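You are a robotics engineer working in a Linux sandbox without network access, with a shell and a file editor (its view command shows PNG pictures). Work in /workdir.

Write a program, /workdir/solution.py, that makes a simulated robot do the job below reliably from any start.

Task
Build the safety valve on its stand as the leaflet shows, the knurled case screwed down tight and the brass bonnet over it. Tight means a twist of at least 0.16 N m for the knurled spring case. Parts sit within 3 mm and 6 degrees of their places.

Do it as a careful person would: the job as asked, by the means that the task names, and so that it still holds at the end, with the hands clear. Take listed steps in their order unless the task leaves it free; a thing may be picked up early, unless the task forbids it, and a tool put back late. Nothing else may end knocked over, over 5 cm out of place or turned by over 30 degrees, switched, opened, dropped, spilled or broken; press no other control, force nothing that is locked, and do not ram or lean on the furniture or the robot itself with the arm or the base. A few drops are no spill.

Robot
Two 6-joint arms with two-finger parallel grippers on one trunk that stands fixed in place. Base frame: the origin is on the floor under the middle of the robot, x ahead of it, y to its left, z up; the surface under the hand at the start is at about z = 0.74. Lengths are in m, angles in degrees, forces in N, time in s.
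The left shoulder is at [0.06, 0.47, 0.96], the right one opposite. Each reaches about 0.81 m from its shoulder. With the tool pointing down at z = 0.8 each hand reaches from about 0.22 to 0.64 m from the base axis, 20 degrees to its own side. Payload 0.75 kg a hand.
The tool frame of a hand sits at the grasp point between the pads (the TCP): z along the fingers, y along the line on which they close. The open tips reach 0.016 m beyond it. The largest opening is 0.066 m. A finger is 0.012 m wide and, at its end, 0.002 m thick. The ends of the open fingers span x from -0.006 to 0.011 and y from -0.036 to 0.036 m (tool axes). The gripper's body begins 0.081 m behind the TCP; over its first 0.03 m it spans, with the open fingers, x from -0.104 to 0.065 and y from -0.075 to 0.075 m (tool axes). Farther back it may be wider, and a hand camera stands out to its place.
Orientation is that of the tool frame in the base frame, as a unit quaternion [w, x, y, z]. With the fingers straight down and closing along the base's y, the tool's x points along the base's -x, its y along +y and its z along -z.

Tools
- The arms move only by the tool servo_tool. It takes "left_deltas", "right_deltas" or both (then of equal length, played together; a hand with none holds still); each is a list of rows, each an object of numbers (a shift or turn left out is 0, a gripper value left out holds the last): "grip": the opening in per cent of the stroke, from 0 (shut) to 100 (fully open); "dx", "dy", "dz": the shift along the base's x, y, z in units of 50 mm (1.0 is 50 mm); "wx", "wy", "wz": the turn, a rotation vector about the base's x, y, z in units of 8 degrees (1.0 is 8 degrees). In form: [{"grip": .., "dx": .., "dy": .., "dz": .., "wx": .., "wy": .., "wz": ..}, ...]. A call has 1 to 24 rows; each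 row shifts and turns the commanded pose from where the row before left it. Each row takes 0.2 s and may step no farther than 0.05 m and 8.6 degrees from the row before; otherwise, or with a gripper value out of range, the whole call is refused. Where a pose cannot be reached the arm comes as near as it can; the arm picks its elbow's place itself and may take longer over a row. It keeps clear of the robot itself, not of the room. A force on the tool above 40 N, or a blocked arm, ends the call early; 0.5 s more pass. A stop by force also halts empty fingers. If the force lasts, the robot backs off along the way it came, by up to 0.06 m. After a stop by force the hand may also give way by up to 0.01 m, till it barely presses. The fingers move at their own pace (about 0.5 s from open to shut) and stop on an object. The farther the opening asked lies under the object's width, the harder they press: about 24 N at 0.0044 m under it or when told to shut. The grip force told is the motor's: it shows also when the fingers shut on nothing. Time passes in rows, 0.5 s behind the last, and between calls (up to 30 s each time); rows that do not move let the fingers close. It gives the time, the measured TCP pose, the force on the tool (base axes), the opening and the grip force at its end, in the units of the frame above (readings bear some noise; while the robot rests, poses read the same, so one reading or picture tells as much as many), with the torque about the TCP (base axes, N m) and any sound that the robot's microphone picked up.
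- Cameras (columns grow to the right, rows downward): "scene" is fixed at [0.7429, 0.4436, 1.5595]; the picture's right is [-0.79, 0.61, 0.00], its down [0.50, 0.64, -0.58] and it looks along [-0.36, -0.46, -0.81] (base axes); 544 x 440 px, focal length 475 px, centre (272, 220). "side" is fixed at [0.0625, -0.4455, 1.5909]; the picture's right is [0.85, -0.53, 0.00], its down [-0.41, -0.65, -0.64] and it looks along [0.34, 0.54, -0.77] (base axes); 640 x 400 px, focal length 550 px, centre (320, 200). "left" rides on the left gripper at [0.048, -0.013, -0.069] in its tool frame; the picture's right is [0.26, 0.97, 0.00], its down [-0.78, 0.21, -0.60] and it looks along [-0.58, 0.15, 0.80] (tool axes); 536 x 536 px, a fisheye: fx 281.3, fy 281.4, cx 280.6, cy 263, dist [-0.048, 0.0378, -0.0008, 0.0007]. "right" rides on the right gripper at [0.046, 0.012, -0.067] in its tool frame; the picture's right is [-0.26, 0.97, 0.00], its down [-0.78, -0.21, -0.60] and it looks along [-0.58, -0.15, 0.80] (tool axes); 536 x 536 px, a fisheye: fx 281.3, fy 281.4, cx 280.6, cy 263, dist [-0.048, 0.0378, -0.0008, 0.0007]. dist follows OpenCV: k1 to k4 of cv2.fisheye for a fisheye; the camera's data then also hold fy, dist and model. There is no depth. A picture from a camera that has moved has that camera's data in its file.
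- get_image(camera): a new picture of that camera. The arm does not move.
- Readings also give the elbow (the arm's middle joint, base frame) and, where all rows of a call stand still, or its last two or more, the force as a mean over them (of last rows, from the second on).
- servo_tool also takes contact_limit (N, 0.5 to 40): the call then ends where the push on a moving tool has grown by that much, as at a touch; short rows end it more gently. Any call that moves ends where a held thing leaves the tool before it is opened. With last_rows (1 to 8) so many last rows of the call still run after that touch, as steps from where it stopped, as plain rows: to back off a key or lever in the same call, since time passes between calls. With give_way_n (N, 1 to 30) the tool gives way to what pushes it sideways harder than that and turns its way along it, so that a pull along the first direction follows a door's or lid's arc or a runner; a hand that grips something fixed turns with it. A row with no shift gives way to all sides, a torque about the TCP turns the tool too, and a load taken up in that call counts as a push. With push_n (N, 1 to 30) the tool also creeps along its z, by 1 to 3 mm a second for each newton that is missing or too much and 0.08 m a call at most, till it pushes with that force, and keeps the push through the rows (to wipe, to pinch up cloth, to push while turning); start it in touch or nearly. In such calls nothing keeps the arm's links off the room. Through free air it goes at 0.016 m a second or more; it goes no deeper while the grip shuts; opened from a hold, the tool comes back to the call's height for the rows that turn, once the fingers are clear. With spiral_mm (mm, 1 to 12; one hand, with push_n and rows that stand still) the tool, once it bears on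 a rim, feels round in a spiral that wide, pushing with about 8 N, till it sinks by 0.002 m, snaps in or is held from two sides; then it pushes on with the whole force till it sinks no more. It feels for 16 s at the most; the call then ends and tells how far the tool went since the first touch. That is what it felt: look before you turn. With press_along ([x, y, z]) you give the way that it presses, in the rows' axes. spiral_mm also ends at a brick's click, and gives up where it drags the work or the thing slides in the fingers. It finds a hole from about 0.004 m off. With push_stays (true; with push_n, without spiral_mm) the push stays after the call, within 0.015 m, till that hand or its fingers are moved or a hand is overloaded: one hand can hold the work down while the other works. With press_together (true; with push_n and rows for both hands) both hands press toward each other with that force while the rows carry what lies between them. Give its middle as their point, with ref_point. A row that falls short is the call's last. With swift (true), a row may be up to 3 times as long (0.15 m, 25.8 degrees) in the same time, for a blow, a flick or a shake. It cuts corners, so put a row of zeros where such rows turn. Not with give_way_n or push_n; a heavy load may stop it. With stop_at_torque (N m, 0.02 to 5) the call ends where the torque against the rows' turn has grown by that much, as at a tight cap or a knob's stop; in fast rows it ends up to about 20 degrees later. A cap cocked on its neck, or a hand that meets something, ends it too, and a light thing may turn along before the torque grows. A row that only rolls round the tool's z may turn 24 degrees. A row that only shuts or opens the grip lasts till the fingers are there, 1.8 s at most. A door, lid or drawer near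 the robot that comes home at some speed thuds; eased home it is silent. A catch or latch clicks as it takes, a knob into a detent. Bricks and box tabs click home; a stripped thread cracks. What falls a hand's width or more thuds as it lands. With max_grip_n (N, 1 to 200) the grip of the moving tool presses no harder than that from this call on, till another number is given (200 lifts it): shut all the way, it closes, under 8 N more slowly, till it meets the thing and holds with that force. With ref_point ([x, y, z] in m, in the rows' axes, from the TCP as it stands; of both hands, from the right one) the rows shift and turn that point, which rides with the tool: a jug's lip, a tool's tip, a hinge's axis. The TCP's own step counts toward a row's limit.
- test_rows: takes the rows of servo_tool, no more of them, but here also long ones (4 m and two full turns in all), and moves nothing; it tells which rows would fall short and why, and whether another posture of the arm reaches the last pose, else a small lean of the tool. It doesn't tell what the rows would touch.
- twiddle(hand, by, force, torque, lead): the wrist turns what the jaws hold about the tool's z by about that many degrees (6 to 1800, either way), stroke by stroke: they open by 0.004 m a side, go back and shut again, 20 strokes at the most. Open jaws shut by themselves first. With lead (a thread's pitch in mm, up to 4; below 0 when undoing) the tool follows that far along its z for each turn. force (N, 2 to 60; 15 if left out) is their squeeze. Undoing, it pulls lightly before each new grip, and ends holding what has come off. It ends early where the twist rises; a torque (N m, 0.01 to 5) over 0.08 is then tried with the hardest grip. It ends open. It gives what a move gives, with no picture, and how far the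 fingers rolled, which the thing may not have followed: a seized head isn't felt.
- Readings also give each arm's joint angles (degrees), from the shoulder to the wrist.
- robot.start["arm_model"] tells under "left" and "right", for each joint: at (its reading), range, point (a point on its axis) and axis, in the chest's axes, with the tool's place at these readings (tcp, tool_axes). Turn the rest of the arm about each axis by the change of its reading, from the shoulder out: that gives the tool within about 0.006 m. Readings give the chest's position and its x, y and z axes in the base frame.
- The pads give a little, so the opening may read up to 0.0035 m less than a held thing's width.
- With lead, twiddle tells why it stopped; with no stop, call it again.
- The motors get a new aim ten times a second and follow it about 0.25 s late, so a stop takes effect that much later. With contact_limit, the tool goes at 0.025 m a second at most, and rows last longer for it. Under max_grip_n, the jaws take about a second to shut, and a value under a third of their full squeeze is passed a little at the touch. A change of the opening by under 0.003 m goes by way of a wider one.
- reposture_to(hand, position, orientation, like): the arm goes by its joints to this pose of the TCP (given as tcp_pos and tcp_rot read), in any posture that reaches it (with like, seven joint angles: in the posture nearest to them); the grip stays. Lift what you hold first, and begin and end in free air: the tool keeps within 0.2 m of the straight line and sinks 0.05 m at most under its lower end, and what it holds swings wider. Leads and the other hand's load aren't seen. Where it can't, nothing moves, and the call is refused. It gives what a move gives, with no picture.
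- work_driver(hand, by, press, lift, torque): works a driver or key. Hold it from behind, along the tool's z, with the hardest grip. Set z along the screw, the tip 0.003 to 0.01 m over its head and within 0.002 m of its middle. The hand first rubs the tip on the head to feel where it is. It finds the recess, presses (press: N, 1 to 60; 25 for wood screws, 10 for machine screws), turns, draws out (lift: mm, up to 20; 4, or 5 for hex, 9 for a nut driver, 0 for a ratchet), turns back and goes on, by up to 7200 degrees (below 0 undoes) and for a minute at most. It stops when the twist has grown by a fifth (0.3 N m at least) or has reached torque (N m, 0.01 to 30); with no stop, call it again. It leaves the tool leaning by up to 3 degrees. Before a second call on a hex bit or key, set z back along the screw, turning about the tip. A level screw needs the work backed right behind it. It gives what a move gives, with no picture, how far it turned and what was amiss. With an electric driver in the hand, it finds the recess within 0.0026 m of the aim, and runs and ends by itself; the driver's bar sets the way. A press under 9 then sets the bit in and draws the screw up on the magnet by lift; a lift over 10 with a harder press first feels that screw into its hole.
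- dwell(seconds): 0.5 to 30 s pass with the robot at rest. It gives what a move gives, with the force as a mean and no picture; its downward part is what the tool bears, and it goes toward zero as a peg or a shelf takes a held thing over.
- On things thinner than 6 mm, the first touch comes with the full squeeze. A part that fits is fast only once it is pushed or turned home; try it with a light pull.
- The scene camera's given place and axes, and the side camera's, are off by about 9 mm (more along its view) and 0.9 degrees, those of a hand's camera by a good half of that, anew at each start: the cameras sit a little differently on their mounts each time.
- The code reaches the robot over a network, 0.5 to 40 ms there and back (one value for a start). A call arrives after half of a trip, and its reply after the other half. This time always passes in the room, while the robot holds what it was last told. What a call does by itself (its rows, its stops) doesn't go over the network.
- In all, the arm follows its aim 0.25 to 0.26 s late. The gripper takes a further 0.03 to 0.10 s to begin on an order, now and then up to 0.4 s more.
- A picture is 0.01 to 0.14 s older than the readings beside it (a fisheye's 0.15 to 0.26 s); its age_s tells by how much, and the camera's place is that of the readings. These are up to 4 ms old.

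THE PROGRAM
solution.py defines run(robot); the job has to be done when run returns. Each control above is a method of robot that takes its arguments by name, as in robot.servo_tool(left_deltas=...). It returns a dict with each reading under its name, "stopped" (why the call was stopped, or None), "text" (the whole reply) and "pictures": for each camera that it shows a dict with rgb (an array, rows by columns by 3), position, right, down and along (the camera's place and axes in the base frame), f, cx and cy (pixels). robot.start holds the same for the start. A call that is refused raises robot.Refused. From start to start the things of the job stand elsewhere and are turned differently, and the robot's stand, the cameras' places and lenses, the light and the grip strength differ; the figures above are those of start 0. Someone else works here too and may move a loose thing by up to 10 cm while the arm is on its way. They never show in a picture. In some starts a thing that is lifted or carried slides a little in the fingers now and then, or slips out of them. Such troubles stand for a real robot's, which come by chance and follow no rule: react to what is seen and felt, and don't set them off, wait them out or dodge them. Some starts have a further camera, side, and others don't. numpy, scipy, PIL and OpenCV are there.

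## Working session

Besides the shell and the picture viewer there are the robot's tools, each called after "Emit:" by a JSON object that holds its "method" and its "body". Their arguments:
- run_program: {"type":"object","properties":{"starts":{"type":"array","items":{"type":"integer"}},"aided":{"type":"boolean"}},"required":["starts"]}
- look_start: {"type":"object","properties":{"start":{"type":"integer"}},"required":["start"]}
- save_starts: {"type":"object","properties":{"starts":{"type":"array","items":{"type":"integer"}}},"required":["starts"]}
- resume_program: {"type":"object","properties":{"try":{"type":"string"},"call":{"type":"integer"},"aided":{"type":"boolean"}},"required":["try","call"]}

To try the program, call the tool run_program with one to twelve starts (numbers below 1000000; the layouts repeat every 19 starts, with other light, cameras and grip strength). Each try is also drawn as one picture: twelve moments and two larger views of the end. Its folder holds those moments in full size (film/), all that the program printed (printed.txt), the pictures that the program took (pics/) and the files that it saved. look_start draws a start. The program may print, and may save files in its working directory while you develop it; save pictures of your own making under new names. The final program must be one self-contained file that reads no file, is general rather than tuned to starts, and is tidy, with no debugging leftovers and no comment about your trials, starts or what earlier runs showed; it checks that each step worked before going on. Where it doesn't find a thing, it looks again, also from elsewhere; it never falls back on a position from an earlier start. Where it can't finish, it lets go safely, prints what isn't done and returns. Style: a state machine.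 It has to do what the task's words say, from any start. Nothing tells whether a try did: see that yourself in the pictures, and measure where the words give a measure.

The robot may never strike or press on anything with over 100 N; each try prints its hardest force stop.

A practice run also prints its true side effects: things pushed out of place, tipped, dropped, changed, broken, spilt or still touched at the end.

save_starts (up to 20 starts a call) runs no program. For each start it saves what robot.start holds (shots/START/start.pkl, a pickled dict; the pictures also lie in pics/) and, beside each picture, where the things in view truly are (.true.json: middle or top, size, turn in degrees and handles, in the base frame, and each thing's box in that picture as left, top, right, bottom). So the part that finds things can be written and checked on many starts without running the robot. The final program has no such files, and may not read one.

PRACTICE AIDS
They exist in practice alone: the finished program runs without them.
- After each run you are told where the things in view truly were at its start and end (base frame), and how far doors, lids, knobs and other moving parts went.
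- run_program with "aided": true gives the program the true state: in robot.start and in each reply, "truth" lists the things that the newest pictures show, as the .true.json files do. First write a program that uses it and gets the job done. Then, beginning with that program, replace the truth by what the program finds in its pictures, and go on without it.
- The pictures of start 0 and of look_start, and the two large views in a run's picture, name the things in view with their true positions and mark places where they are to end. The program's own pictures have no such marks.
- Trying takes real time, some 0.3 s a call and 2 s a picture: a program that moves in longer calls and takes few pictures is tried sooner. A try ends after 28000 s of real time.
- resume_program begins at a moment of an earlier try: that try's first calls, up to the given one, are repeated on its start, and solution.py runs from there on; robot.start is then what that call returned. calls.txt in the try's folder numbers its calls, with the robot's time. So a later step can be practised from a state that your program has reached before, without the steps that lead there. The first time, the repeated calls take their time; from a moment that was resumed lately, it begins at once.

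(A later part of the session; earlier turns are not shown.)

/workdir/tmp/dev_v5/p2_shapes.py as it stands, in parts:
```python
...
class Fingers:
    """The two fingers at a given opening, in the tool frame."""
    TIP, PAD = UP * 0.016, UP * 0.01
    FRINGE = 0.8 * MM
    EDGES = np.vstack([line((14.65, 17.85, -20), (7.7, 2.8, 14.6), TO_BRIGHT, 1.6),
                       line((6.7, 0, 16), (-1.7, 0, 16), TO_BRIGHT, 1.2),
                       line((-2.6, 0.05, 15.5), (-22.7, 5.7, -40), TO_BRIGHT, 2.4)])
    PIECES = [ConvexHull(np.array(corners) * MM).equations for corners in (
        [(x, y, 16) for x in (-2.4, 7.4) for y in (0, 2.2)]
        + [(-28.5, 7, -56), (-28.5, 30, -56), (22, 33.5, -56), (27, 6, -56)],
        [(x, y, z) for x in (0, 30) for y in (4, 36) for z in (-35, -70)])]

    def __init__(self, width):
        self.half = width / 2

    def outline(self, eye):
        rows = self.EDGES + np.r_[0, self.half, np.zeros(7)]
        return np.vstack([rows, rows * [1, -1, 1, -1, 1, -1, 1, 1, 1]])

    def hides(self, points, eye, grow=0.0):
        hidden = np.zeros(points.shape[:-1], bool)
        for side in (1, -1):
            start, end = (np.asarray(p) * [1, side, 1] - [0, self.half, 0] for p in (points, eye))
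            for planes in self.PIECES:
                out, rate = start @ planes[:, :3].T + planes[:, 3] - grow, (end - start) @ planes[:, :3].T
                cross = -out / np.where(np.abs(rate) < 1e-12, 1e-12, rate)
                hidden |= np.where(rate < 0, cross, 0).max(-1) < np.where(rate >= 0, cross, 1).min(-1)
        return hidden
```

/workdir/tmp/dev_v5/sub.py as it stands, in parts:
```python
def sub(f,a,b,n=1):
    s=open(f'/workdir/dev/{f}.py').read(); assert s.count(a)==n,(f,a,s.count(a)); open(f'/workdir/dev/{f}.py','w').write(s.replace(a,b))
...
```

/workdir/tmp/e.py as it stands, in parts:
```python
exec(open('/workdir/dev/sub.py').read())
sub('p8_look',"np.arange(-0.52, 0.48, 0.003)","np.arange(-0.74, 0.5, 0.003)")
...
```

```bash
cd /workdir; cat dev/p7_plan.py dev/p8_look.py
```

```text
# ---------------------------------------------------------------- what is known about the table

class Scene:
    """The stand, the leaflet and the parts, as they were last seen."""
    # The height of each part's foot, in mm: where the close fit begins, where it comes to rest, and where it belongs.
    ENTRIES = {SPINDLE: 36, SPRING: 96, COLLAR: 96, CASE: 40, BONNET: 86}
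    LANDINGS = {SPINDLE: 24, SPRING: 41, COLLAR: 71, CASE: 30.2, BONNET: 24}
    SEATS = {**LANDINGS, CASE: 24.2}

    def __init__(self):
        self.calibration, self.leaflet, self.places, self.bare = Calibration(), None, {}, np.zeros((0, 3))

    @property
    def stand(self):
        return self.calibration.stand

    def on_valve(self, part, heights=LANDINGS):
        return self.stand @ Pose(UP * (heights[part] * MM + part.height / 2))

    def floor(self, point):
        return TABLE_Z + BENCH.floor(self.stand.inv(point))

    def parts(self, without=None):
        return [(part, place) for part, place in self.places.items() if part is not without]

    def distance(self, points, without=None):
        """How far each point is from the robot's trunk and everything on the table."""
        solids = [(TRUNK, Pose()), (BENCH, self.stand)] + self.parts(without) + [(LEAFLET, self.leaflet)] * (self.leaflet is not None)
        return np.min([solid.distance(place.inv(points)) for solid, place in solids], 0)

    def free_spots(self, part, near):
        """A few places with room for the part, apart from each other, the nearest to a point first."""
        spots = self.bare[self.distance(self.bare + 0.008 * UP) > part.height / 2 + 0.03]
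        chosen = []
        for spot in spots[np.argsort(np.linalg.norm((spots - near)[:, :2], axis=1))]:
            if all(np.linalg.norm(spot - other) > 0.06 for other in chosen):
                chosen.append(spot)
        return chosen[:4]


# ---------------------------------------------------------------- planning grasps

@cache
def hand_points(opening):
    """Points on the hand at this opening (tool frame), and the room that each should be given."""
    rows = []
    for back in (0, 4, 9, 15, 22, 30, 40, 50, 60, 72, 86):
        taper = min(back, 70)
        rows += [(x, side * (opening / MM / 2 + y), 16 - back, min(1 + back / 12, 5)) for side in (-1, 1)
                 for x in np.linspace(-2.4 - 0.365 * taper, 7.4 + 0.27 * taper, 3 + back // 25)
                 for y in (0.1 * taper, 2.2 + 0.435 * taper)]
    across = np.linspace(-1, 1, 5)
    rows += [(x, y, z, 6) for x in (-22, 0, 22) for y in np.linspace(-76, 76, 11) for z in (-73, -96)]
    rows += [(x, 28 * y, z, 5) for x, z in ((38, -76), (53, -69), (65, -78), (56, -91)) for y in across]
    rows += [(x, 31 * y, z, 6) for x, z in ((-40, -115), (-62, -116), (-83, -106), (-104, -95), (-118, -116), (-95, -127)) for y in across]
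    rows += [(0, 0, z, 45) for z in (-130, -165, -200)]
    rows = np.array(rows) * MM
    return rows[:, :3], rows[:, 3]


def cheapest(options):
    """Of tuples that begin with a cost, the one that costs least."""
    return min(options, key=lambda option: option[0])


def by_cost(options):
    return sorted((option for option in options if np.isfinite(option[0])), key=lambda option: option[0])


class Grasp:
    """A way to take a part: the arm, the tool's pose, the part's pose in the tool frame and the opening to come with."""
    # Where along each part the pads may go, in mm from its foot. The first, deepest hold is the safest.
    STATIONS = {SPINDLE: (33, 43), SPRING: (13, 20), COLLAR: (4.6,), CASE: (24, 46), BONNET: (34,)}

    def __init__(self, arm, part, station, tool, hold):
        self.arm, self.part, self.station, self.tool, self.hold = arm, part, station, tool, hold
        self.opening = self.tightness = None

    @classmethod
    def width(cls, part):
        return 2 * np.interp(cls.STATIONS[part][-1] * MM - part.height / 2, *part.profile.T[::-1])

    @classmethod
    def opened(cls, part, gap):
        return min(cls.width(part) + 2 * gap, Arm.STROKE)

    @staticmethod
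    def nominal_hold(part, station, slant):
        """The part between the pads, its axis slanted against the fingers about the line on which they close."""
        pad = Fingers.PAD + [0 if part is CASE else 2.5 * MM, 0, 0]
        return Pose(pad, rot_y(np.pi - slant)) @ Pose(UP * (part.height / 2 - station * MM))

    def spun(self, angle):
        """The tool's pose after a clockwise turn about the upright through the part."""
        centre = self.tool(self.hold.p)
        return Pose(centre, rot_z(-angle)) @ Pose(-centre) @ self.tool


class Planner:
    """Chooses poses for the hands that are within reach and clear of everything on the table."""
    OVER_ALL = TABLE_Z + 0.112
    BETWEEN_ARMS = np.array([0.31, 0, TABLE_Z])
    SPINS = np.arange(-180, 180, 15) * DEG
    SLANTS = np.r_[0, 180, np.outer([1, -1], [10, 20, 30, 37, 45, 52, 60, 75, 90, 105, 120, 135, 150]).ravel()] * DEG
    HALF_STROKE = 60 * DEG

    def __init__(self, scene, arms):
        self.scene, self.arms, self.failed = scene, arms, []

    @staticmethod
    def lift(tool, load=()):
        """How far the tool must rise for the hand and its load to pass over everything."""
        lowest = min([tool(hand_points(0.03)[0])[:, 2].min()]
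                     + [(tool @ hold).p[2] - part.rest_height(angle_between((tool @ hold).axis, UP)) for part, hold in load])
        return max(Planner.OVER_ALL - lowest, 0)

    @staticmethod
    def posture(arm, tool):
        """How awkward a pose is for the arm's joints. Infinite where it can't be reached."""
        q = arm.joints(tool)
        if arm.linkage.margin(q) < 0:
            return np.inf
        return (max(0, 62 * DEG - q[2]) / (28 * DEG)) ** 2 + (max(0, 30 * DEG - q[4]) / (20 * DEG)) ** 2 + 0.04 * q[5] ** 2 + 0.15 * q[3] ** 2

    def strain(self, arm, tool, lift):
        """The cost of working in a pose, coming from that much above it. Poses like one that went wrong cost more."""
        failures = sum(np.linalg.norm(tool.p - other.p) < 0.03 and np.linalg.norm(tool.change_to(other)[3:]) < 25 * DEG
                       for other in self.failed)
        return (angle_between(tool.axis, -UP) / (28 * DEG)) ** 2 + (tool.R[2, 1] / 0.25) ** 2 + 3 * failures \
            + self.posture(arm, tool) + self.posture(arm, tool.shifted(lift * UP))

    def crowding(self, tool, opening, lift, without=None):
        """How tight it is for the hand on its way down to a pose. Infinite where it would touch something."""
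        points, room = hand_points(opening)
        points = tool(points)
        if (points[:, 2] - room).min() < TABLE_Z - 0.5 * MM:
            return np.inf
        gap = (self.scene.distance(points, without) - room).min()
        if gap >= 0:
            heights = np.r_[np.arange(0, min(lift, 0.05), 0.005), np.arange(min(lift, 0.05), lift + 0.015, 0.015)]
            gap = (self.scene.distance(points + heights[:, None, None] * UP, without) - room).min()
        return np.inf if gap < 0 else 0.8 * max(0, 1 - gap / 0.006)

    def grasps(self, part, place, stations=None, slants=SLANTS):
        """All the ways to take the part where it is, with their costs, not yet checked for room."""
        tips = hand_points(Grasp.opened(part, 6 * MM))[0][:24]
        found = []
        for axis in [place.axis] if part.handed else [place.axis, -place.axis]:
            pose = axis_pose(place.p, axis)
            for slant, spin in grid(slants, self.SPINS):
                R = pose.R @ rot_z(spin) @ rot_y(slant - np.pi)
                if R[2, 2] > -np.cos(57 * DEG) or abs(R[2, 1]) > 0.4:
                    continue
                for rank, station in enumerate(stations or Grasp.STATIONS[part]):
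                    tool = Pose(pose.p - R @ Grasp.nominal_hold(part, station, slant).p, R)
                    rise = max(0, self.scene.floor(place.p) + 1.3 * MM - tool(tips)[:, 2].min())
                    if rise < 5 * MM:
                        tool = tool.shifted(rise * UP)
                        hold = tool.inv @ pose
                        lift = self.lift(tool, [(part, hold)])
                        found += [(self.strain(arm, tool, lift) + rank, Grasp(arm, part, station, tool, hold)) for arm in self.arms]
        return by_cost(found)

    def make_room(self, grasp, without=None):
        """Chooses the opening to come with, once for each grasp. Returns the cost of the tightness."""
        if grasp.tightness is None:
            lift = self.lift(grasp.tool, [(grasp.part, grasp.hold)])
            for penalty, gap in enumerate(np.array([9, 6, 4, 2.5]) * MM):
                grasp.opening = Grasp.opened(grasp.part, gap)
                grasp.tightness = self.crowding(grasp.tool, grasp.opening, lift, without) + 0.1 * penalty ** 2
                if np.isfinite(grasp.tightness):
                    break
        return grasp.tightness

    def setting(self, arm, part, hold, goal):
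        """The cost of bringing the held part to the goal, and the best pose of the tool for it."""
        options = []
        for spin in self.SPINS:
            tool = goal @ Pose(R=rot_z(spin)) @ axis_pose(hold.p, hold.axis).inv
            if tool.axis[2] < -np.cos(58 * DEG) and abs(tool.R[2, 1]) < 0.3:
                lift = self.lift(tool, [(part, hold)])
                options.append((self.strain(arm, tool, lift), lift, tool))
        best = np.inf, None
        for cost, lift, tool in by_cost(options):
            if cost >= best[0]:
                break
            best = cheapest([best, (cost + self.crowding(tool, Grasp.opened(part, 7 * MM), lift, part), tool)])
        return best

    def transfer(self, grasps, goal, without=None, worst=np.inf):
        """The cost of bringing a part to the goal, and the best of these grasps for it; None where all cost the worst or more."""
        best, settings = (worst, None), {}
        for cost, grasp in grasps:
            if cost >= best[0]:
                break
            key = grasp.arm.side, grasp.station, tuple(np.round(grasp.hold.axis, 2) + 0)
            if cost + settings.get(key, 0) < best[0] and cost + self.make_room(grasp, without) < best[0]:
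                if key not in settings:
                    settings[key] = self.setting(grasp.arm, grasp.part, grasp.hold, goal)[0]
                best = cheapest([best, (cost + settings[key] + grasp.tightness, grasp)])
        return best

    @staticmethod
    def rests(part, spots):
        """The poses in which the part can be put down at these spots."""
        attitudes = [(0, 0)] + [(part.lying_tilt * DEG, turn * DEG) for turn in range(0, 360, 30) if part is not COLLAR]
        return [Pose(spot + UP * part.rest_height(tilt), rot_z(turn) @ rot_y(tilt)) for spot in spots for tilt, turn in attitudes]

    def relay(self, part, grasps, worst):
        """The best of these grasps for bringing a part to a free spot on its way to the valve, and how it is to rest there."""
        best = worst, None, None
        for rest in self.rests(part, self.scene.free_spots(part, self.BETWEEN_ARMS)):
            cost, grasp = self.transfer(grasps, rest, worst=best[0])
            if grasp:
                onward, possible = self.transfer(self.grasps(part, rest), self.scene.on_valve(part), part, best[0] - cost)
                best = (cost + onward, grasp, rest) if possible else best
        return best[1:]

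    def shove(self, part):
        """The best way to push a part to where it has more room: an arm, and its tool's first and last poses."""
        place, options = self.scene.places[part], []
        skin, steps = place(part.rims[:, :3]), np.array([0.012, 0.025, 0.04, 0.055])
        for way in (rot_z(heading)[:, 0] for heading in self.SPINS):
            if self.scene.distance(skin + 1.5 * MM * UP + steps[:, None, None] * way, part).min() <= 0:
                continue
            gain = min(self.scene.distance(place.p + steps[-1] * way + 0.03 * UP, part), 0.06)
            for gap in (0.009, 0.02):
                tip = place.p + way * (((skin - place.p) @ way).min() - gap)
                tip[2] = max(self.scene.floor(tip + step * way) for step in (-0.006, *steps)) + 4 * MM
                for arm in self.arms:
                    for slope, turn in grid([0, 15, 30], range(-135, 136, 45)) * DEG:
                        R = self.leaning(arm, tip, slope, turn)
                        start = Pose(tip - R @ Fingers.TIP, R)
                        cost = self.strain(arm, start, self.lift(start)) + self.posture(arm, start.shifted(way * (gap + steps[-1])))
                        options.append((cost - 150 * gain, arm, start, [start.shifted(way * (gap + step)) for step in steps]))
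        for _, arm, start, onward in by_cost(options):
            if np.isfinite(self.crowding(start, 0.0, self.lift(start))) \
                    and all(np.isfinite(self.crowding(tool, 0.0, self.lift(tool), part)) for tool in onward):
                return arm, start, onward[-1]
        raise Mishap(f'there is no way to take the {part.name}')

    def screwing(self, place):
        """The best grasp for turning the case on the valve: the tool's pose is that of the middle of a stroke."""
        best = np.inf, None
        for cost, grasp in self.grasps(CASE, place, Grasp.STATIONS[CASE][-1:], np.array([0, -12, 12, -20, 20, -30, 30]) * DEG):
            tools = [grasp.spun(share * self.HALF_STROKE) for share in (-1, -0.5, 0.5, 1)]
            lift = self.lift(grasp.tool)
            cost += max(self.strain(grasp.arm, tool, lift) for tool in tools) + 8 * abs(grasp.hold.axis[0])
            if cost < best[0] and abs(grasp.arm.joints(grasp.tool)[5]) < np.pi / 2:
                best = cheapest([best, (cost + max(self.crowding(tool, Grasp.opened(CASE, 8 * MM), lift) for tool in tools), grasp)])
        return best[1]

    @staticmethod
    def leaning(arm, target, slope, turn):
        """The tool's axes when it points down, leaning away from its shoulder by the slope, and rolled by the turn."""
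        return rot_z(np.arctan2(*(target - arm.linkage.shoulder)[1::-1])) @ rot_y(np.pi - slope) @ rot_z(turn)

    def viewpoint(self, arm, target, distance, turn=0, lean=0):
        """A pose from which the hand's camera sees the target under the fingers, or None."""
        points, room = hand_points(Arm.STROKE)
        for slope in (lean + np.arange(0, 41, 8)) * DEG:
            R = self.leaning(arm, target, slope, turn * DEG)
            tool = Pose(target - distance * R[:, 2], R)
            tool = tool.shifted(self.lift(tool) * UP)
            if self.posture(arm, tool) < 0.6 + 0.2 * (slope / (24 * DEG)) ** 2 and (self.scene.distance(tool(points)) - room).min() > 0.005:
                return tool
        return None

    def path(self, arm, target, load=()):
        """Joint aims to a pose above everything: straight up, and then across."""
        here = arm.calibration.tool(arm.linkage, arm.aim)
        points, room = hand_points(Arm.STROKE)
        for extra in (0, 0.02, 0.05):
            start, end = (arm.joints(tool.shifted((self.lift(tool, load) + extra) * UP)) for tool in (here, target))
            for pull in (None, 0, 0.04, 0.08, 0.14):
                middle = arm.calibration.tool(arm.linkage, (start + end) / 2)
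                middle = arm.joints(middle.shifted([-(pull or 0), 0, 2 * self.lift(middle, load)]))
                sweep = arm.sweep(start, end) if pull is None else arm.sweep(start, middle) + arm.sweep(middle, end)
                tools = [arm.calibration.tool(arm.linkage, q) for q in sweep]
                if all(self.lift(tool, load) < 0.005 and (self.scene.distance(tool(points)) - room).min() > 0 for tool in tools):
                    rise = self.lift(here, load) + extra
                    up = arm.line(here.shifted(rise * UP), 0.018) if rise > 0.003 else []
                    return up + sweep + (arm.sweep(end, arm.joints(target)) if extra else [])
        raise Mishap('there is no free way for the hand')


# ---------------------------------------------------------------- looking about

class Workplace:
    """Moves the hands over the table, one at a time, and keeps the scene true to what their cameras see.

    A shot is a view with the tool's pose and the camera's pose on the tool.
    """
    DOUBTFUL, GOOD, SURE = 0.3, 0.55, 0.72
    SPOTS = grid(np.arange(0.16, 0.7, 0.003), np.arange(-0.74, 0.5, 0.003), [TABLE_Z])
    LOOKOUTS = grid([0.3, 0.5], [-0.6, -0.4, -0.2, 0, 0.2, 0.36], [TABLE_Z])

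    def __init__(self, robot):
        self.robot, self.scene = robot, Scene()
        self.arms = [Arm(robot, side, self.scene.calibration) for side in ('right', 'left')]
        self.planner = Planner(self.scene, self.arms)
        self.arm, self.load, self.built, self.hints, self.empty_grasps = None, [], [], {}, []

    def park(self, arm):
        arm.trim = Pose()
        arm.travel(self.planner.path(arm, Pose([0.3, 0.45 * arm.outward, 1.0], rot_y(np.pi))))

    def go(self, arm, tool):
        """Brings a hand to a pose, or as far over it as is above everything, the other hand being out of the way."""
        if self.arm not in (None, arm):
            self.park(self.arm)
        self.arm, arm.trim = arm, Pose()
        arm.travel(self.planner.path(arm, tool, self.load))

    def rise(self):
        lift = self.planner.lift(self.arm.tool, self.load)
        if lift > 3 * MM:
            self.arm.travel(self.arm.line(self.arm.tool.shifted(lift * UP), 0.012))

    def fit_stand(self, arm, view, start=None):
        """Fits the stand in a view, from where it is expected or from a rough pose."""
        calibration, camera = self.scene.calibration, arm.tool @ arm.mount
        in_hand = [(solid, arm.tool @ place) for solid, place in [(view.fingers, Pose())] + self.load]
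        sight = Sight(view, Pose(), [(solid, camera.inv @ place) for solid, place in in_hand + self.scene.parts()])
        if start and not calibration.sightings:
            calibration.values[:3] = *start.p[:2], rot_vector(start.R)[2]
        expected, slopes, noise = calibration.expectation(arm.linkage, arm.q, arm.mount)
        prior = np.linalg.inv(slopes @ calibration.covariance @ slopes.T + noise)
        fit = Fit(BENCH, [sight], expected, prior, (12, 10, 8) * bool(start) + (6, 4, 3, 2, 2), start and camera.inv @ start)
        trace('   register', arm.side, bool(start), fit.count, fit.support, expected.change_to(fit.place) * np.repeat([1e3, 1 / DEG], 3))  #D
        return fit

    def register(self, arm, view):
        """Improves the calibration by the stand in a view, and trims the tool's pose to it. Returns whether that worked."""
        calibration, arm.trim = self.scene.calibration, Pose()
        fit = self.fit_stand(arm, view)
        if fit.support < 0.45 or fit.count < 50:
            return False
        calibration.add(arm.linkage, arm.q, arm.mount, fit)
        expected, _, noise = calibration.expectation(arm.linkage, arm.q, arm.mount)
        seen = expected.changed(np.linalg.solve(fit.info + np.linalg.inv(noise), fit.info @ expected.change_to(fit.place)))
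        arm.trim = self.scene.stand @ seen.inv @ arm.mount.inv @ arm.tool.inv
        return True

    def calibrate(self, arm, view):
        """Finds the camera on the hand, and the stand before it. Returns whether both worked."""
        arm.mount, arm.trim = find_mount([view], arm.linkage.forward(arm.q).inv @ view.camera), Pose()
        if not arm.mount:
            return False
        rough = search_stand(Sight(view, arm.tool @ arm.mount, [(view.fingers, arm.tool)]))
        starts = rough, rough @ Pose(R=rot_z(np.pi))
        evidence = [fit.count * (fit.support - 0.5) for fit in (self.fit_stand(arm, view, start) for start in starts)]
        fit = self.fit_stand(arm, view, starts[np.argmax(evidence)])
        if fit.support < 0.56 or fit.count < 180:
            return False
        self.scene.calibration.add(arm.linkage, arm.q, arm.mount, fit)
        return True

    def look(self):
        view = self.arm.picture()
        self.register(self.arm, view)
        return view, self.arm.tool, self.arm.mount

    def look_at(self, target, distance, turn=0, lean=0):
        """Takes a shot of a place with whichever hand suits it. Returns a list of it, empty where none can."""
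        options = [(arm, self.planner.viewpoint(arm, target, distance, turn, lean)) for arm in self.arms]
        options = [(angle_between(tool.axis, -UP) + 0.3 * (arm is not self.arm), arm, tool) for arm, tool in options if tool]
        if not options:
            return []
        self.go(*cheapest(options)[1:])
        return [self.look()]

    def look_round(self, spot, distance):
        spot = np.r_[spot[:2], TABLE_Z]
        return [shot for turn, lean in ((-50, 0), (0, 25), (50, 0)) for shot in self.look_at(spot, distance, turn, lean)]

    def sights(self, shots, part=None):
        """Shots as sights of one part, with the fingers and all other things as what may hide it."""
        things = [(BENCH, self.scene.stand)] + self.scene.parts(part)
        return [Sight(view, tool @ mount, [(view.fingers, tool)] + things) for view, tool, mount in shots]

    def search(self, part, shots, near, reach=0.16, enough=SURE):
        """Searches the shots for a loose part. Notes its place where the match is good enough, else a hint. Returns the match.

        Spots where the fingers have twice shut on nothing are left out.
        """
        spots = self.SPOTS[np.linalg.norm((self.SPOTS - near)[:, :2], axis=1) < reach]
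        spots = spots[(np.linalg.norm(spots[:, None, :2] - np.reshape(self.empty_grasps, (-1, 2)), axis=-1) < 0.015).sum(1) < 2]
        if self.scene.leaflet:
            spots = spots[LEAFLET.distance(self.scene.leaflet.inv(spots)) > 0]
        if not shots or not len(spots):
            return 0.0
        search = PartSearch(part, self.sights(shots, part))
        place, quality = search.on_table(self.scene.stand, spots, (0, part.lying_tilt))
        if quality < 0.78:
            odd_place, odd_quality = search.on_table(self.scene.stand, spots, (25, 48, 70) + (115, 180) * part.handed)
            if odd_quality > quality + 0.07:
                place, quality = odd_place, odd_quality
        trace('search', part.name, quality, place and (place.p * 1e3, place.axis))  #D
        if quality > enough:
            self.scene.places[part] = place
        if quality > self.DOUBTFUL:
            self.hints[part] = place.p
        return quality

    def remeasure(self, part, shots):
        """Fits a loose part where it was last seen. Returns the fit and its quality."""
        search = PartSearch(part, self.sights(shots, part))
        fit = search.at_rest(self.scene.stand, self.scene.places[part], (8, 6, 4, 3, 2, 2))
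        trace('remeasure', part.name, search.quality(fit), fit.count, fit.support, (fit.place.p - self.scene.places[part].p) * 1e3, angle_between(self.scene.places[part].axis, fit.place.axis) / DEG)  #D
        return fit, search.quality(fit)

    def lose(self, part):
        self.hints[part] = self.scene.places.pop(part).p

    def review(self, shots, spot):
        """Checks that the loose parts round a spot are still where they were. Returns those that are not."""
        gone = []
        for part, place in self.scene.parts():
            if shots and part not in self.built and np.linalg.norm((place.p - spot)[:2]) < 0.15:
                fit, quality = self.remeasure(part, shots)
                if fit.count > 50 and quality < self.DOUBTFUL:
                    self.lose(part)
                    gone.append(part)
        return gone

    def hunt(self, part):
        """Looks for a loose part, first where it is likeliest, then all over the table. Returns whether it is found."""
        hint = self.hints.get(part, self.scene.stand.p)
        for spot in [hint, *sorted(self.LOOKOUTS, key=lambda spot: np.linalg.norm(spot - hint))]:
            shots = self.look_round(spot, 0.18)
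            for other in self.review(shots, spot):
                self.search(other, shots, spot)
            if self.DOUBTFUL < self.search(part, shots, spot) <= self.SURE:
                self.search(part, self.look_round(self.hints[part], 0.1), self.hints[part], 0.03, self.GOOD)
            if part in self.scene.places:
                return True
        return False
```

```bash
cd /workdir; cat dev/p9_job.py; cat dev/dbg.py; cat tmp/h.py; cat dev/lib.py
```

```text
# ---------------------------------------------------------------- the job

class Job(Workplace):
    """A state machine: each state is a method that does one step, checks it and returns the next state."""
    MOST_STEPS, MOST_MISHAPS = 400, 25
    TIGHT, AMPLE = 0.16, 0.23
    MIDDLE = np.array([(0.4, 0.05, TABLE_Z), (0.38, -0.08, TABLE_Z), (0.42, 0.18, TABLE_Z), (0.33, 0, TABLE_Z)])
    # Views for the survey: the spot looked at (ahead of the stand, toward the arm's side), distance, turn and lean.
    SURVEY = (((-0.03, 0.05), 0.2, 40, 0), ((-0.02, 0), 0.13, -20, 0), ((0, 0), 0.15, 10, 28), ((-0.04, 0.02), 0.13, 85, 5),
              ((0.12, 0.17), 0.18, 0, 10), ((-0.02, 0.27), 0.2, 0, 0))

    def __init__(self, robot):
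        super().__init__(robot)
        self.part = self.grasp = self.origin = self.goal = self.target = None
        self.gripped, self.blocked, self.twist, self.tight = 0.0, 0, 0.0, False
        self.not_found = set()

    def run(self):
        state, mishaps = self.begin, 0
        for _ in range(self.MOST_STEPS):
            if state is None or mishaps > self.MOST_MISHAPS:
                break
            try:
                state = state()
            except (Mishap, self.robot.Refused) as mishap:
                print(f'{state.__name__}: {mishap}')
                state, mishaps = self.recover, mishaps + 1
        self.withdraw()

    # ---- states that find things

    def begin(self):
        """Calibrates the cameras and the arms on the pictures of the start, and takes the hands aside."""
        for arm in self.arms[::-1]:
            self.calibrate(arm, View(self.robot.start['pictures'][arm.side], arm.opening))
        for arm in self.arms[::-1]:
            self.park(arm)
        return self.find_stand

    def find_stand(self):
        """Takes each camera that has not yet seen the stand over the table till it does."""
        calibration = self.scene.calibration
        for arm in self.arms:
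            spots = [self.scene.stand.p] * 2 * bool(calibration.sightings) + list(self.MIDDLE * [1, arm.outward, 1])
            for spot, turn in zip(spots, (30, -20, 70, 0, -50, 50)):
                tool = self.planner.viewpoint(arm, spot, 0.18, turn * arm.outward)
                if tool and not calibration.knows(arm.linkage):
                    self.go(arm, tool)
                    self.calibrate(arm, arm.picture())
            if not calibration.knows(arm.linkage):
                calibration.forget()
                raise Mishap(f'the {arm.side} camera does not find the stand')
        return self.survey

    def survey(self):
        """Looks over the table with both hands, which also refines the calibration, and finds the leaflet and the parts."""
        calibration, taken = self.scene.calibration, []
        for arm in self.arms:
            sightings = len(calibration.sightings)
            for (ahead, aside), distance, turn, lean in self.SURVEY:
                spot = self.scene.stand.p + [ahead, aside * arm.outward, 0]
                tool = self.planner.viewpoint(arm, spot, distance, turn * arm.outward, lean)
                if tool:
                    self.go(arm, tool)
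                    taken.append((self.look()[0], arm, arm.q))
            if len(calibration.sightings) < sightings + 2:
                calibration.forget()
                raise Mishap(f'the {arm.side} camera does not see the stand where it was found')
        shots = [(view, calibration.tool(arm.linkage, q), arm.mount) for view, arm, q in taken]
        sights = self.sights(shots)
        self.scene.leaflet, self.scene.bare = search_leaflet(sights), search_bare_table(sights)
        trace('stand', self.scene.stand.p * 1e3, calibration.values[2] / DEG, 'leaflet', self.scene.leaflet and (self.scene.leaflet.p * 1e3, rot_vector(self.scene.leaflet.R)[2] / DEG), 'bare', len(self.scene.bare))  #D
        for part in PARTS[::-1]:
            self.search(part, shots, self.scene.stand.p, 0.45)
        return self.choose

    def choose(self):
        if CASE in self.built and not self.tight:
            return self.tighten
        loose = PARTS[len(self.built):]
        if not loose:
            return None
        missing = [part for part in loose if part not in self.scene.places and (part is loose[0] or part not in self.not_found)]
        self.part = missing[-1] if missing else loose[0]
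        return self.locate if missing else self.plan

    def locate(self):
        if not self.hunt(self.part):
            if self.part in self.not_found:
                print(f'the {self.part.name} is nowhere to be seen')
                return None
            self.not_found.add(self.part)
            self.empty_grasps = []
        return self.choose

    # ---- states that fetch a part

    def plan(self):
        """Chooses how to take the part: straight to the valve, by way of a free spot, or after room has been made."""
        part, planner = self.part, self.planner
        grasps, self.goal = planner.grasps(part, self.scene.places[part]), self.scene.on_valve(part)
        cost, self.grasp = planner.transfer(grasps, self.goal)
        trace('plan direct', cost)  #D
        if cost > 9:
            grasp, rest = planner.relay(part, grasps, cost - 1)
            if grasp:
                self.grasp, self.goal = grasp, rest
        if not self.grasp:
            return self.move_neighbour
        trace('plan', part.name, self.grasp.arm.side, self.grasp.hold.axis, self.grasp.station, self.grasp.opening * 1e3, self.grasp.arm.joints(self.grasp.tool) / DEG, 'goal', self.goal.p * 1e3, self.goal.axis)  #D
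        return self.approach

    def move_neighbour(self):
        """Plans to take away a loose part that leaves the fingers no room."""
        planner, place = self.planner, self.scene.places[self.part]
        for other, there in self.scene.parts(self.part):
            distance = np.linalg.norm(there.p - place.p)
            if other in self.built or distance > 0.14 \
                    or not any(np.isfinite(planner.make_room(grasp, other)) for _, grasp in planner.grasps(self.part, place)):
                continue
            spots = [spot for spot in self.scene.free_spots(other, Planner.BETWEEN_ARMS) if np.linalg.norm(spot - place.p) > distance + 0.04]
            grasps = planner.grasps(other, there)
            options = by_cost((*planner.transfer(grasps, rest), rest) for rest in Planner.rests(other, spots[:2]))
            if options:
                self.part, (_, self.grasp, self.goal) = other, options[0]
                return self.approach
        return self.shove

    def shove(self):
        """Pushes a part that can't be taken where it lies into the open, with the fingers shut."""
        try:
            arm, start, end = self.planner.shove(self.part)
        finally:
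            self.lose(self.part)
        self.go(arm, start)
        self.look()
        arm.grip(0)
        self.descend(start, (0.06, 0.03, 0.012, 0))
        arm.follow(arm.line(end, 3 * MM), contact_limit=14)
        self.planner.failed.append(start)
        self.release()
        return self.choose

    def follow_part(self):
        """Looks at the part that is to be taken, and shifts the grasp with it. Its neighbours must not have moved."""
        old, shots = self.scene.places[self.part], [self.look()]
        fit, quality = self.remeasure(self.part, shots)
        if quality < self.GOOD - 0.1:
            self.lose(self.part)
            raise Mishap(f'the {self.part.name} is not where it was')
        self.scene.places[self.part] = fit.place
        self.grasp.tool = Pose(fit.place.p, rot_between(old.axis, fit.place.axis)) @ Pose(-old.p) @ self.grasp.tool
        for part in self.review(shots, old.p):
            raise Mishap(f'the {part.name} is not where it was')

    def descend(self, tool, heights):
        """Lowers the open fingers toward a pose by these stops above it."""
        short = self.arm.lower(tool, Fingers.PAD, heights) - heights[-1]
        trace('descend', short * 1e3, (self.arm.tool.p - tool.p) * 1e3)  #D
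        if self.arm.reply['stopped'] and short > 2 * MM or short > 5 * MM:
            self.planner.failed.append(tool)
            raise Mishap('the hand met something on its way down')

    def approach(self):
        """Comes over the part, looks again, and lowers the open fingers round it."""
        arm, grasp = self.grasp.arm, self.grasp
        self.go(arm, grasp.tool)
        self.follow_part()
        arm.grip(grasp.opening)
        place = self.scene.places[self.part]
        over = place.p[2] + self.part.rest_height(angle_between(place.axis, -UP)) + 0.012 - grasp.tool(Fingers.TIP)[2]
        self.descend(grasp.tool, (over + 0.025, over + 0.006))
        self.follow_part()
        self.descend(grasp.tool, (over,))
        arm.centre(grasp.tool, Fingers.PAD, 1.0 * MM)
        self.lose(self.part)
        self.descend(grasp.tool, [*np.arange(over - 0.016, 0.012, -0.016), 0.006, 0])
        arm.centre(grasp.tool, Fingers.PAD)
        return self.take

    def take(self):
        arm, part = self.arm, self.part
        self.origin = self.grasp.tool @ self.grasp.hold
        hold = arm.tool.inv @ self.origin
        arm.grip(0)
        self.gripped = arm.opening
        trace('take', hold.p * 1e3, hold.axis, 'width', arm.opening * 1e3, Grasp.width(part) * 1e3, arm.reply[arm.side + '_gripper_force'])  #D
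        if not -4 * MM < self.gripped - Grasp.width(part) < 2 * MM:
            self.empty_grasps += [self.origin.p[:2]] * (self.gripped < 2 * MM)
            self.planner.failed.append(self.grasp.tool)
            raise Mishap(f'the fingers did not close on the {part.name}')
        self.load = [(part, axis_pose(hold.p * [1, 0, 1], unit(hold.axis * [1, 0, 1])))]
        self.rise()
        return self.carry if self.held_well() else self.put_aside

    @property
    def holding(self):
        return bool(self.load) and self.arm.opening > self.gripped - 3 * MM

    def held_well(self):
        """Measures how the part lies in the hand. Returns whether it is still held as it should be.

        Where it can't be made out, the load also gets the lowest pose to which it may have slid.
        """
        (part, hold), (view, tool, mount) = self.load[0], self.look()
        if not self.holding:
            raise Mishap(f'the {part.name} slipped out of the fingers')
        found, quality = PartSearch(part, [Sight(view, tool @ mount, [(view.fingers, tool)])]).in_hand(tool, hold)
        trace('hold', quality, (found.p - hold.p) * 1e3, (found.axis - hold.axis) / DEG, 'width', self.arm.opening * 1e3)  #D
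        if quality < self.GOOD - 0.1:
            self.load = [(part, hold), (part, hold.shifted(-0.6 * part.height * tool.R[2]))]
            return False
        self.load = [(part, found)]
        return self.arm.opening < self.gripped + 2.5 * MM

    def carry(self):
        self.target = self.planner.setting(self.arm, *self.load[0], self.goal)[1]
        if not self.target:
            return self.put_aside
        self.go(self.arm, self.target)
        if np.linalg.norm((self.goal.p - self.scene.stand.p)[:2]) > 0.01:
            self.held_well()
            return self.set_down
        return self.insert if self.held_well() else self.put_aside

    # ---- states that put a part down

    def aim(self):
        """The tool's pose that brings the part, as it lies in the hand now, to the goal; and the part's foot in the tool frame."""
        part, hold = self.load[0]
        R = rot_between(self.target.R @ hold.axis, self.goal.axis) @ self.target.R
        return Pose(self.goal.p - R @ hold.p, R), hold(-UP * part.height / 2)

    def release(self):
        if self.load:
            self.arm.grip(max(Grasp.opened(self.part, 9 * MM), self.arm.opening + 0.012))
        self.load = []
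        self.rise()
        self.arm.grip(Arm.STROKE)

    def insert(self):
        """Centres the part over the place where the close fit begins, and slides it down to its seat."""
        arm, part = self.arm, self.part
        self.goal = self.scene.on_valve(part)
        entry = (Scene.ENTRIES[part] - Scene.LANDINGS[part]) * MM
        target, foot = self.aim()
        if self.planner.lift(target, self.load) > entry + 0.035:
            arm.lower(target, foot, entry + np.array([0.06, 0.044, 0.028, 0.012]))
            if not self.held_well():
                return self.put_aside
        self.goal = self.scene.on_valve(part).shifted(rot_z(2.4 * self.blocked) @ [0.8 * MM * (self.blocked > 1), 0, 0])
        target, foot = self.aim()
        if (arm.tool(foot) - target(foot))[2] < entry - 3 * MM:
            self.rise()
            return self.carry
        arm.lower(target, foot, entry + np.array([0.017, 0.009, 0.004]))
        centred = arm.centre(target, foot)
        trace('centred', centred, (arm.tool(foot) - target(foot)) * 1e3, arm.nudge / DEG)  #D
        short = arm.lower(target, foot, [*np.arange(entry - 0.008, 0.008, -0.014), -0.003]) if centred else entry
        trace('seated', (arm.tool(foot) - target(foot)) * 1e3, arm.reply[arm.side + '_wrist_force'], arm.opening * 1e3)  #D
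        if self.holding and short > min(entry - 0.005, 0.012):
            print(f'insert: the {part.name} did not go home')
            self.blocked += 1
            self.planner.failed.append(target)
            self.rise()
            return self.carry if self.held_well() and self.blocked % 3 else self.put_aside
        self.scene.places[part] = self.scene.on_valve(part)
        self.release()
        return self.inspect

    def put_aside(self):
        """Takes a part that is badly held to where it can be put down and taken anew."""
        part, hold = self.load[0]
        here = self.arm.tool(hold.p)
        rests = Planner.rests(part, self.scene.free_spots(part, here))
        if self.origin.p[2] < self.scene.floor(self.origin.p) + 0.045 and np.linalg.norm((self.origin.p - here)[:2]) < 0.02:
            rests.append(self.origin)
        options = [(self.planner.setting(self.arm, part, hold, rest), rest) for rest in rests]
        options = by_cost((cost + 12 * np.linalg.norm((rest.p - here)[:2]) + 2 * (rest.axis[2] < 0.9), tool, rest) for (cost, tool), rest in options)
        if not options:
            raise Mishap(f'there is nowhere to put the {part.name} down')
        _, self.target, self.goal = options[0]
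        trace('aside', self.goal.p * 1e3, self.goal.axis)  #D
        self.go(self.arm, self.target)
        self.held_well()
        return self.set_down

    def set_down(self):
        target, foot = self.aim()
        short = self.arm.lower(target, self.load[0][1].p, (0.05, 0.02, 0.006, -0.001))
        trace('set down', short * 1e3)  #D
        self.scene.places[self.part] = self.goal
        self.release()
        return self.choose

    def inspect(self):
        """Looks whether the part sits on the valve as it should. One that hangs too high is taken again."""
        part, seat = self.part, self.scene.on_valve(self.part, Scene.SEATS)
        if part in self.built:
            self.built.remove(part)
        for turn in (0, 55, -55):
            shots = self.look_at(seat.p, 0.09, turn, 22)
            place, support = PartSearch(part, self.sights(shots, part)).on_valve(seat) if shots else (None, 0)
            trace('inspect', part.name, support, place and ((place.p - seat.p) * 1e3, angle_between(place.axis, UP) / DEG))  #D
            if support > 0.6:
                break
        else:
            self.scene.places.pop(part, None)
            self.hints[part] = seat.p
            print(f'inspect: the {part.name} is not on the valve')
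            return self.choose
        self.scene.places[part] = place
        if place.p[2] < self.scene.on_valve(part).p[2] + 2.5 * MM and angle_between(place.axis, UP) < 5 * DEG:
            self.built.append(part)
            self.blocked = 0
        if part is CASE:
            self.tight = self.twist >= self.TIGHT and place.p[2] < seat.p[2] + 1.5 * MM
        return self.choose

    # ---- screwing the case down

    def turn(self, start, end, rows=1, **options):
        """Turns the hand about the valve from one angle of the stroke to another. Returns whether it was stopped."""
        arm, grasp = self.arm, self.grasp
        angles = np.linspace(start, end, int(abs(end - start) / (6.5 * DEG)) + 2)[1:]
        if abs(grasp.hold.axis[0]) < 0.05:
            path = [arm.aim + np.r_[np.zeros(5), angle - start] for angle in angles]
        else:
            path = [arm.joints(grasp.spun(angle)) for angle in angles]
        return bool(arm.follow(path * rows, **options))

    def tighten(self):
        """Turns the case stroke by stroke till it takes hold, then by small steps till the twist is ample."""
        self.part, self.twist = CASE, 0.0
        seat = self.scene.on_valve(CASE, Scene.SEATS)
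        self.grasp = grasp = self.planner.screwing(seat.shifted((self.scene.places[CASE].p - seat.p) * UP / 3))
        if not grasp:
            raise Mishap('no hand can turn the spring case')
        arm, half, opening = grasp.arm, Planner.HALF_STROKE, Grasp.opened(CASE, 8 * MM)
        trace('screwing', arm.side, grasp.hold.axis, arm.joints(grasp.spun(-half)) / DEG, arm.joints(grasp.spun(half)) / DEG)  #D
        self.go(arm, grasp.spun(-half))
        self.look()
        arm.grip(opening)
        self.descend(grasp.spun(-half), (0.024, 0.008, 0))
        free_twists, seated, wrenches = [0.08], False, 0
        for _ in range(24):
            arm.centre(grasp.spun(-half), Fingers.PAD, 1.2 * MM)
            arm.grip(0)
            if abs(arm.opening - Grasp.width(CASE)) > 4 * MM:
                raise Mishap('the fingers did not close on the spring case')
            if seated:
                self.wrench(np.median(free_twists))
                seated, wrenches = self.twist > self.TIGHT / 2, wrenches + 1
            else:
                seated = self.turn(-half, half, stop_at_torque=0.1) or arm.twist > np.median(free_twists) + 0.12
                free_twists += [] if seated else [arm.twist]
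                trace('stroke', seated, wrap(rot_vector(grasp.tool.R @ arm.tool.R.T)[2]) / DEG, arm.twist, (arm.tool(Fingers.PAD) - grasp.tool(Fingers.PAD)) * 1e3, arm.opening * 1e3)  #D
            arm.grip(opening)
            if self.twist >= (self.AMPLE if wrenches < 2 else self.TIGHT):
                break
            if self.turn(wrap(rot_vector(grasp.tool.R @ arm.tool.R.T)[2]), -half):
                raise Mishap('the open hand was stopped at the spring case')
        self.release()
        if self.twist < self.TIGHT:
            raise Mishap('the spring case did not become tight')
        return self.inspect

    def wrench(self, friction):
        """Turns on by small steps, and notes the twist that the case holds against."""
        angles, twists = np.arange(0, 43, 3) * DEG - Planner.HALF_STROKE, []
        for start, end in zip(angles, angles[1:]):
            if self.turn(start, end, rows=3):
                raise Mishap('the hand was stopped on the spring case')
            twists.append(self.arm.twist - friction)
            if len(twists) > 1 and min(twists[-2:]) >= self.AMPLE:
                break
        self.twist = max(map(min, twists, twists[1:]))
        trace('wrench', friction, np.array(twists), self.twist)  #D

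    # ---- when something went wrong, and the end

    def recover(self):
        """Frees the hand and raises it. A part that is still held is put aside; one that is not is looked for."""
        if not self.part:
            return self.find_stand
        arm = self.arm
        if self.load:
            arm.grip(0)
            if self.holding:
                self.rise()
                return self.put_aside
            self.hints[self.part] = arm.tool(self.load[0][1].p)
            self.load = []
        arm.grip(min(arm.opening + 0.012, Arm.STROKE) if abs(arm.reply[arm.side + '_gripper_force']) > 3 else arm.opening)
        self.rise()
        arm.grip(Arm.STROKE)
        over_valve = np.linalg.norm((arm.tool.p - self.scene.stand.p)[:2]) < 0.035
        return self.inspect if over_valve and self.part in PARTS[:len(self.built) + 1] else self.choose

    def withdraw(self):
        """Puts down what is held, takes the hand away, and tells what is left undone."""
        steps = [self.put_aside, self.set_down] * bool(self.load) + [self.release, lambda: self.park(self.arm)] * bool(self.part)
        for step in steps:
            try:
                if self.load or step not in (self.set_down, self.release):
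                    step()
            except (Mishap, self.robot.Refused) as mishap:
                print(f'withdraw: {mishap}')
        undone = [f'the {part.name} is not fitted' for part in PARTS if part not in self.built]
        undone += ['the spring case is not tight'] * (not self.tight)
        print('Not done: ' + '; '.join(undone) if undone else f'The valve is built; the case holds {self.twist:.2f} N m.')


def run(robot):
    Job(robot).run()


import pickle as _pk, time as _tm, io as _io, base64 as _b64, builtins as _bi
np.set_printoptions(precision=2, suppress=True, linewidth=200)
_run, _trace, _states = run, [], []
def trace(*a):
    _trace.append(' '.join(f'{x:.2f}' if isinstance(x, (float, np.floating)) else str(x) for x in a))
def print(*a):
    trace('PRINT', *a); _bi.print(*a)
class _Cap(BaseException): pass
class _Rec:
    def __init__(s, robot):
        s._r, s.start, s.Refused, s.log, s.base, s.drop = robot, robot.start, robot.Refused, [], 0, None
    def __getattr__(s, name):
        f = getattr(s._r, name)
        def call(**kw):
            side = next((k for k in kw if k.endswith('_deltas')), None)
            if s.drop is not None and side and len(kw[side]) >= 3:
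                rows = [dict(w) for w in kw[side]]; i = min(int(s.drop[0] * len(rows)), len(rows) - 1)
                rows[i]['grip'] = s.drop[1]; kw = {**kw, side: rows}; s.drop = None; trace('INJECTED drop')
                f(**kw); r = f(**{side: [{'grip': 0}]}); s.log.append((name, kw, r)); s.log.append((name, {side: [{'grip': 0}]}, r)); return r
            r = f(**kw); s.log.append((name, kw, r))
            if r.get('t', 0) > s.start['t'] + CAP: raise _Cap()
            if r.get('stopped'): trace('   [stopped', s.base + len(s.log), r['stopped'][:110], ']')
            if name == 'get_image': trace('   [pic', sum(n == 'get_image' for n, _, _ in s.log), 'call', s.base + len(s.log), ']')
            return r
        return call
def _names():
    return {k: v for k, v in globals().items() if not k.startswith('_') and (isinstance(v, type) or type(v).__name__ in ('Lathe', 'Bench', 'Leaflet'))}
def _dump(job):
    ids = {id(v): k for k, v in _names().items()}; ids[id(job.robot)] = 'robot'
    class P(_pk.Pickler):
        def persistent_id(s, o):
            if isinstance(o, np.ndarray) and o.size > 50000: return 'big'
            if isinstance(o, dict) and 'text' in o: return 'reply'
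            return ids.get(id(o))
    f = _io.BytesIO(); P(f).dump(job.__dict__); return f.getvalue()
def _load(data, robot):
    class U(_pk.Unpickler):
        def persistent_load(s, k): return robot if k == 'robot' else None if k == 'big' else robot.start if k == 'reply' else globals()[k]
    return U(_io.BytesIO(data)).load()
_STATES = 'begin find_stand survey choose locate plan move_neighbour shove approach take carry insert put_aside set_down inspect tighten recover withdraw'.split()
def _wrap(name):
    f = getattr(Job, name)
    def state(self):
        n = self.robot.base + len(self.robot.log)
        if name not in ('choose', 'take', 'approach'): trace(f'== {name} call {n}', self.part.name if self.part else '', f't={([0] + [r["t"] for _, _, r in self.robot.log[-3:] if "t" in r])[-1]:.0f} cpu={_tm.process_time() - _T0:.0f}')
        _states.append((n, name, _dump(self)))
        todo = INJECT.get(self.part.name) if self.part else None
        if todo and name == todo[0][0]: self.robot.drop = (todo.pop(0)[1], min(100, (Grasp.width(self.part) + 0.014) / 0.066 * 100))
        return f(self)
    state.__name__ = name
    setattr(Job, name, state)
for _n in _STATES:
    if hasattr(Job, _n): _wrap(_n)
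RESUME, CAP, INJECT = None, 1100, {}
def run(robot):
    global _T0
    rec = _Rec(robot); _T0 = _tm.process_time()
    try:
        if RESUME:
            rec.base = RESUME[0]
            job = Job(rec); job.__dict__.update(_load(_b64.b64decode(RESUME[2]), rec))
            if 'experiment' in globals(): experiment(job)
            else:
                job.begin = getattr(job, RESUME[1]); job.run()
        elif 'experiment' in globals(): experiment(Job(rec))
        else: _run(rec)
    except _Cap: print('TIME CAP')
    finally:
        _bi.print('cpu', round(_tm.process_time() - _T0))
        open('trace.txt', 'w').write('\n'.join(_trace) + '\n')
        _pk.dump((dict(robot.start), rec.log), open('log.pkl', 'wb')); _pk.dump(_states, open('states.pkl', 'wb'))
exec(open('/workdir/dev/lib.py').read())
def holdsight(run,name_,idx=0,state=('carry','put_aside')):
    st,L=pickle.load(open(f'runs/{run}/log.pkl','rb'))
    n,name,d=[s for s in states(run) if s[1] in state and s[2]['part'].name==name_][idx]
    arm=d['arm'];part,hold=d['load'][0]
    k=max(i for i in range(n) if L[i][0]=='get_image')
    v=View(L[k][2]['pictures'][arm.side],arm.opening)
    return Sight(v,arm.tool@arm.mount,[(v.fingers,arm.tool)]),arm,part,hold
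if __name__=='__main__':
  ims=[]
  for run in ('025_start44','025_start43','022_start14','022_start8'):
    s,arm,part,hold=holdsight(run,'spindle')
    print(run,arm.side,arm.mount.p*1e3,hold.p*1e3,hold.axis,len(s.measure(part,arm.tool@hold,4)))
    v=s.view
    im=overlay(s,[(part,arm.tool@hold)],2.2)
    s2=Sight(v,s.camera); pl=s.to_camera@arm.tool@hold
    for u in v.pixels(pl(part.outline(pl.inv.p)[:,:3])): cv2.circle(im,tuple(((u+.5)*2.2).astype(int)),2,(0,255,255),1)
    ims.append(im[250:900,400:900])
  tile(ims,4)
import glob,pickle,sys,time,json
def trace(*a): print(*(f'{x:.2f}' if isinstance(x,float) else x for x in a))
for _f in sorted(glob.glob('/workdir/dev/p[0-9]*.py')): exec(compile(open(_f).read(),_f,'exec'))
np.set_printoptions(precision=2,suppress=True,linewidth=170)
def load(s): return pickle.load(open(f'/workdir/runs/007_start{s}/log.pkl','rb'))
def read_pose(r,h):
    q=r[h+'_tcp_rot'];return Pose(r[h+'_tcp_pos'],Rotation.from_quat(list(q[1:])+[q[0]]).as_matrix())
def overlay(sight,items,sc=1.5,crop=None):
    v=sight.view
    im=cv2.resize(np.clip(v.image[...,::-1]*255,0,255).astype('u1'),None,fx=sc,fy=sc,interpolation=cv2.INTER_CUBIC)
    for body,place in items:
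        place=sight.to_camera@place;P=place(body.outline(place.inv.p)[:,:3]);P=P[sight.sees(P)]
        for u in v.pixels(P): cv2.circle(im,tuple((((u+.5)*sc-.5)*16).astype(int)),10,(255,0,255),-1,cv2.LINE_AA,4)
    if crop is not None:
        c,r=crop;c=(np.array(c)*sc).astype(int)+r;im=cv2.copyMakeBorder(im,r,r,r,r,0)[max(0,c[1]-r):c[1]+r,max(0,c[0]-r):c[0]+r]
    return im
def tile(ims,cols,out='/workdir/tmp/a.png'):
    H=max(i.shape[0] for i in ims);W=max(i.shape[1] for i in ims);o=np.zeros(((len(ims)+cols-1)//cols*H,cols*W,3),'u1')
    for k,i in enumerate(ims): o[k//cols*H:k//cols*H+i.shape[0],k%cols*W:k%cols*W+i.shape[1]]=i
    cv2.imwrite(out,o)
import io
def states(run,n=200):
    S=pickle.load(open(glob.glob(f'/workdir/runs/{run}*/states.pkl')[0],'rb'))
    class U(pickle.Unpickler):
        def persistent_load(s,k): return None if k in('robot','big','reply') else globals()[k]
    return [(n,name,U(io.BytesIO(d)).load()) for n,name,d in S[:n]]
```

```bash
cd /workdir; cat dev/sub.py; python3 - <<'E'
exec(open('dev/sub.py').read())
s=open('dev/p2_shapes.py').read()
s=s.replace("[(x, y, z) for x in (0, 30) for y in (4, 36) for z in (-35, -70)])]","[(x, y, z) for x, y in ((-28.5, 7), (-28.5, 34), (21, 34), (27, 7)) for z in (-55, -70)])]")
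open('dev/p2_shapes.py','w').write(s)
E
python3 tmp/h.py
```

```text
def sub(f,a,b,n=1):
    s=open(f'/workdir/dev/{f}.py').read(); assert s.count(a)==n,(f,a,s.count(a)); open(f'/workdir/dev/{f}.py','w').write(s.replace(a,b))
def cut(f,a,b,new):
    s=open(f'/workdir/dev/{f}.py').read(); i=s.index(a); j=s.index(b,i); open(f'/workdir/dev/{f}.py','w').write(s[:i]+new+s[j:])
025_start44 right [ 37.34  12.5  -66.27] [3.37 0.   5.05] [-0.01  0.   -1.  ] 49
025_start43 left [ 42.61 -18.1  -56.83] [1.22 0.24 4.77] [-0.17 -0.01 -0.98] 37
022_start14 right [ 46.35   9.48 -72.42] [ 1.88 -0.47  6.58] [ 0.01  0.01 -1.  ] 63
022_start8 right [ 50.31  11.11 -68.63] [3.09 0.01 5.65] [-0.01  0.   -1.  ] 63
```

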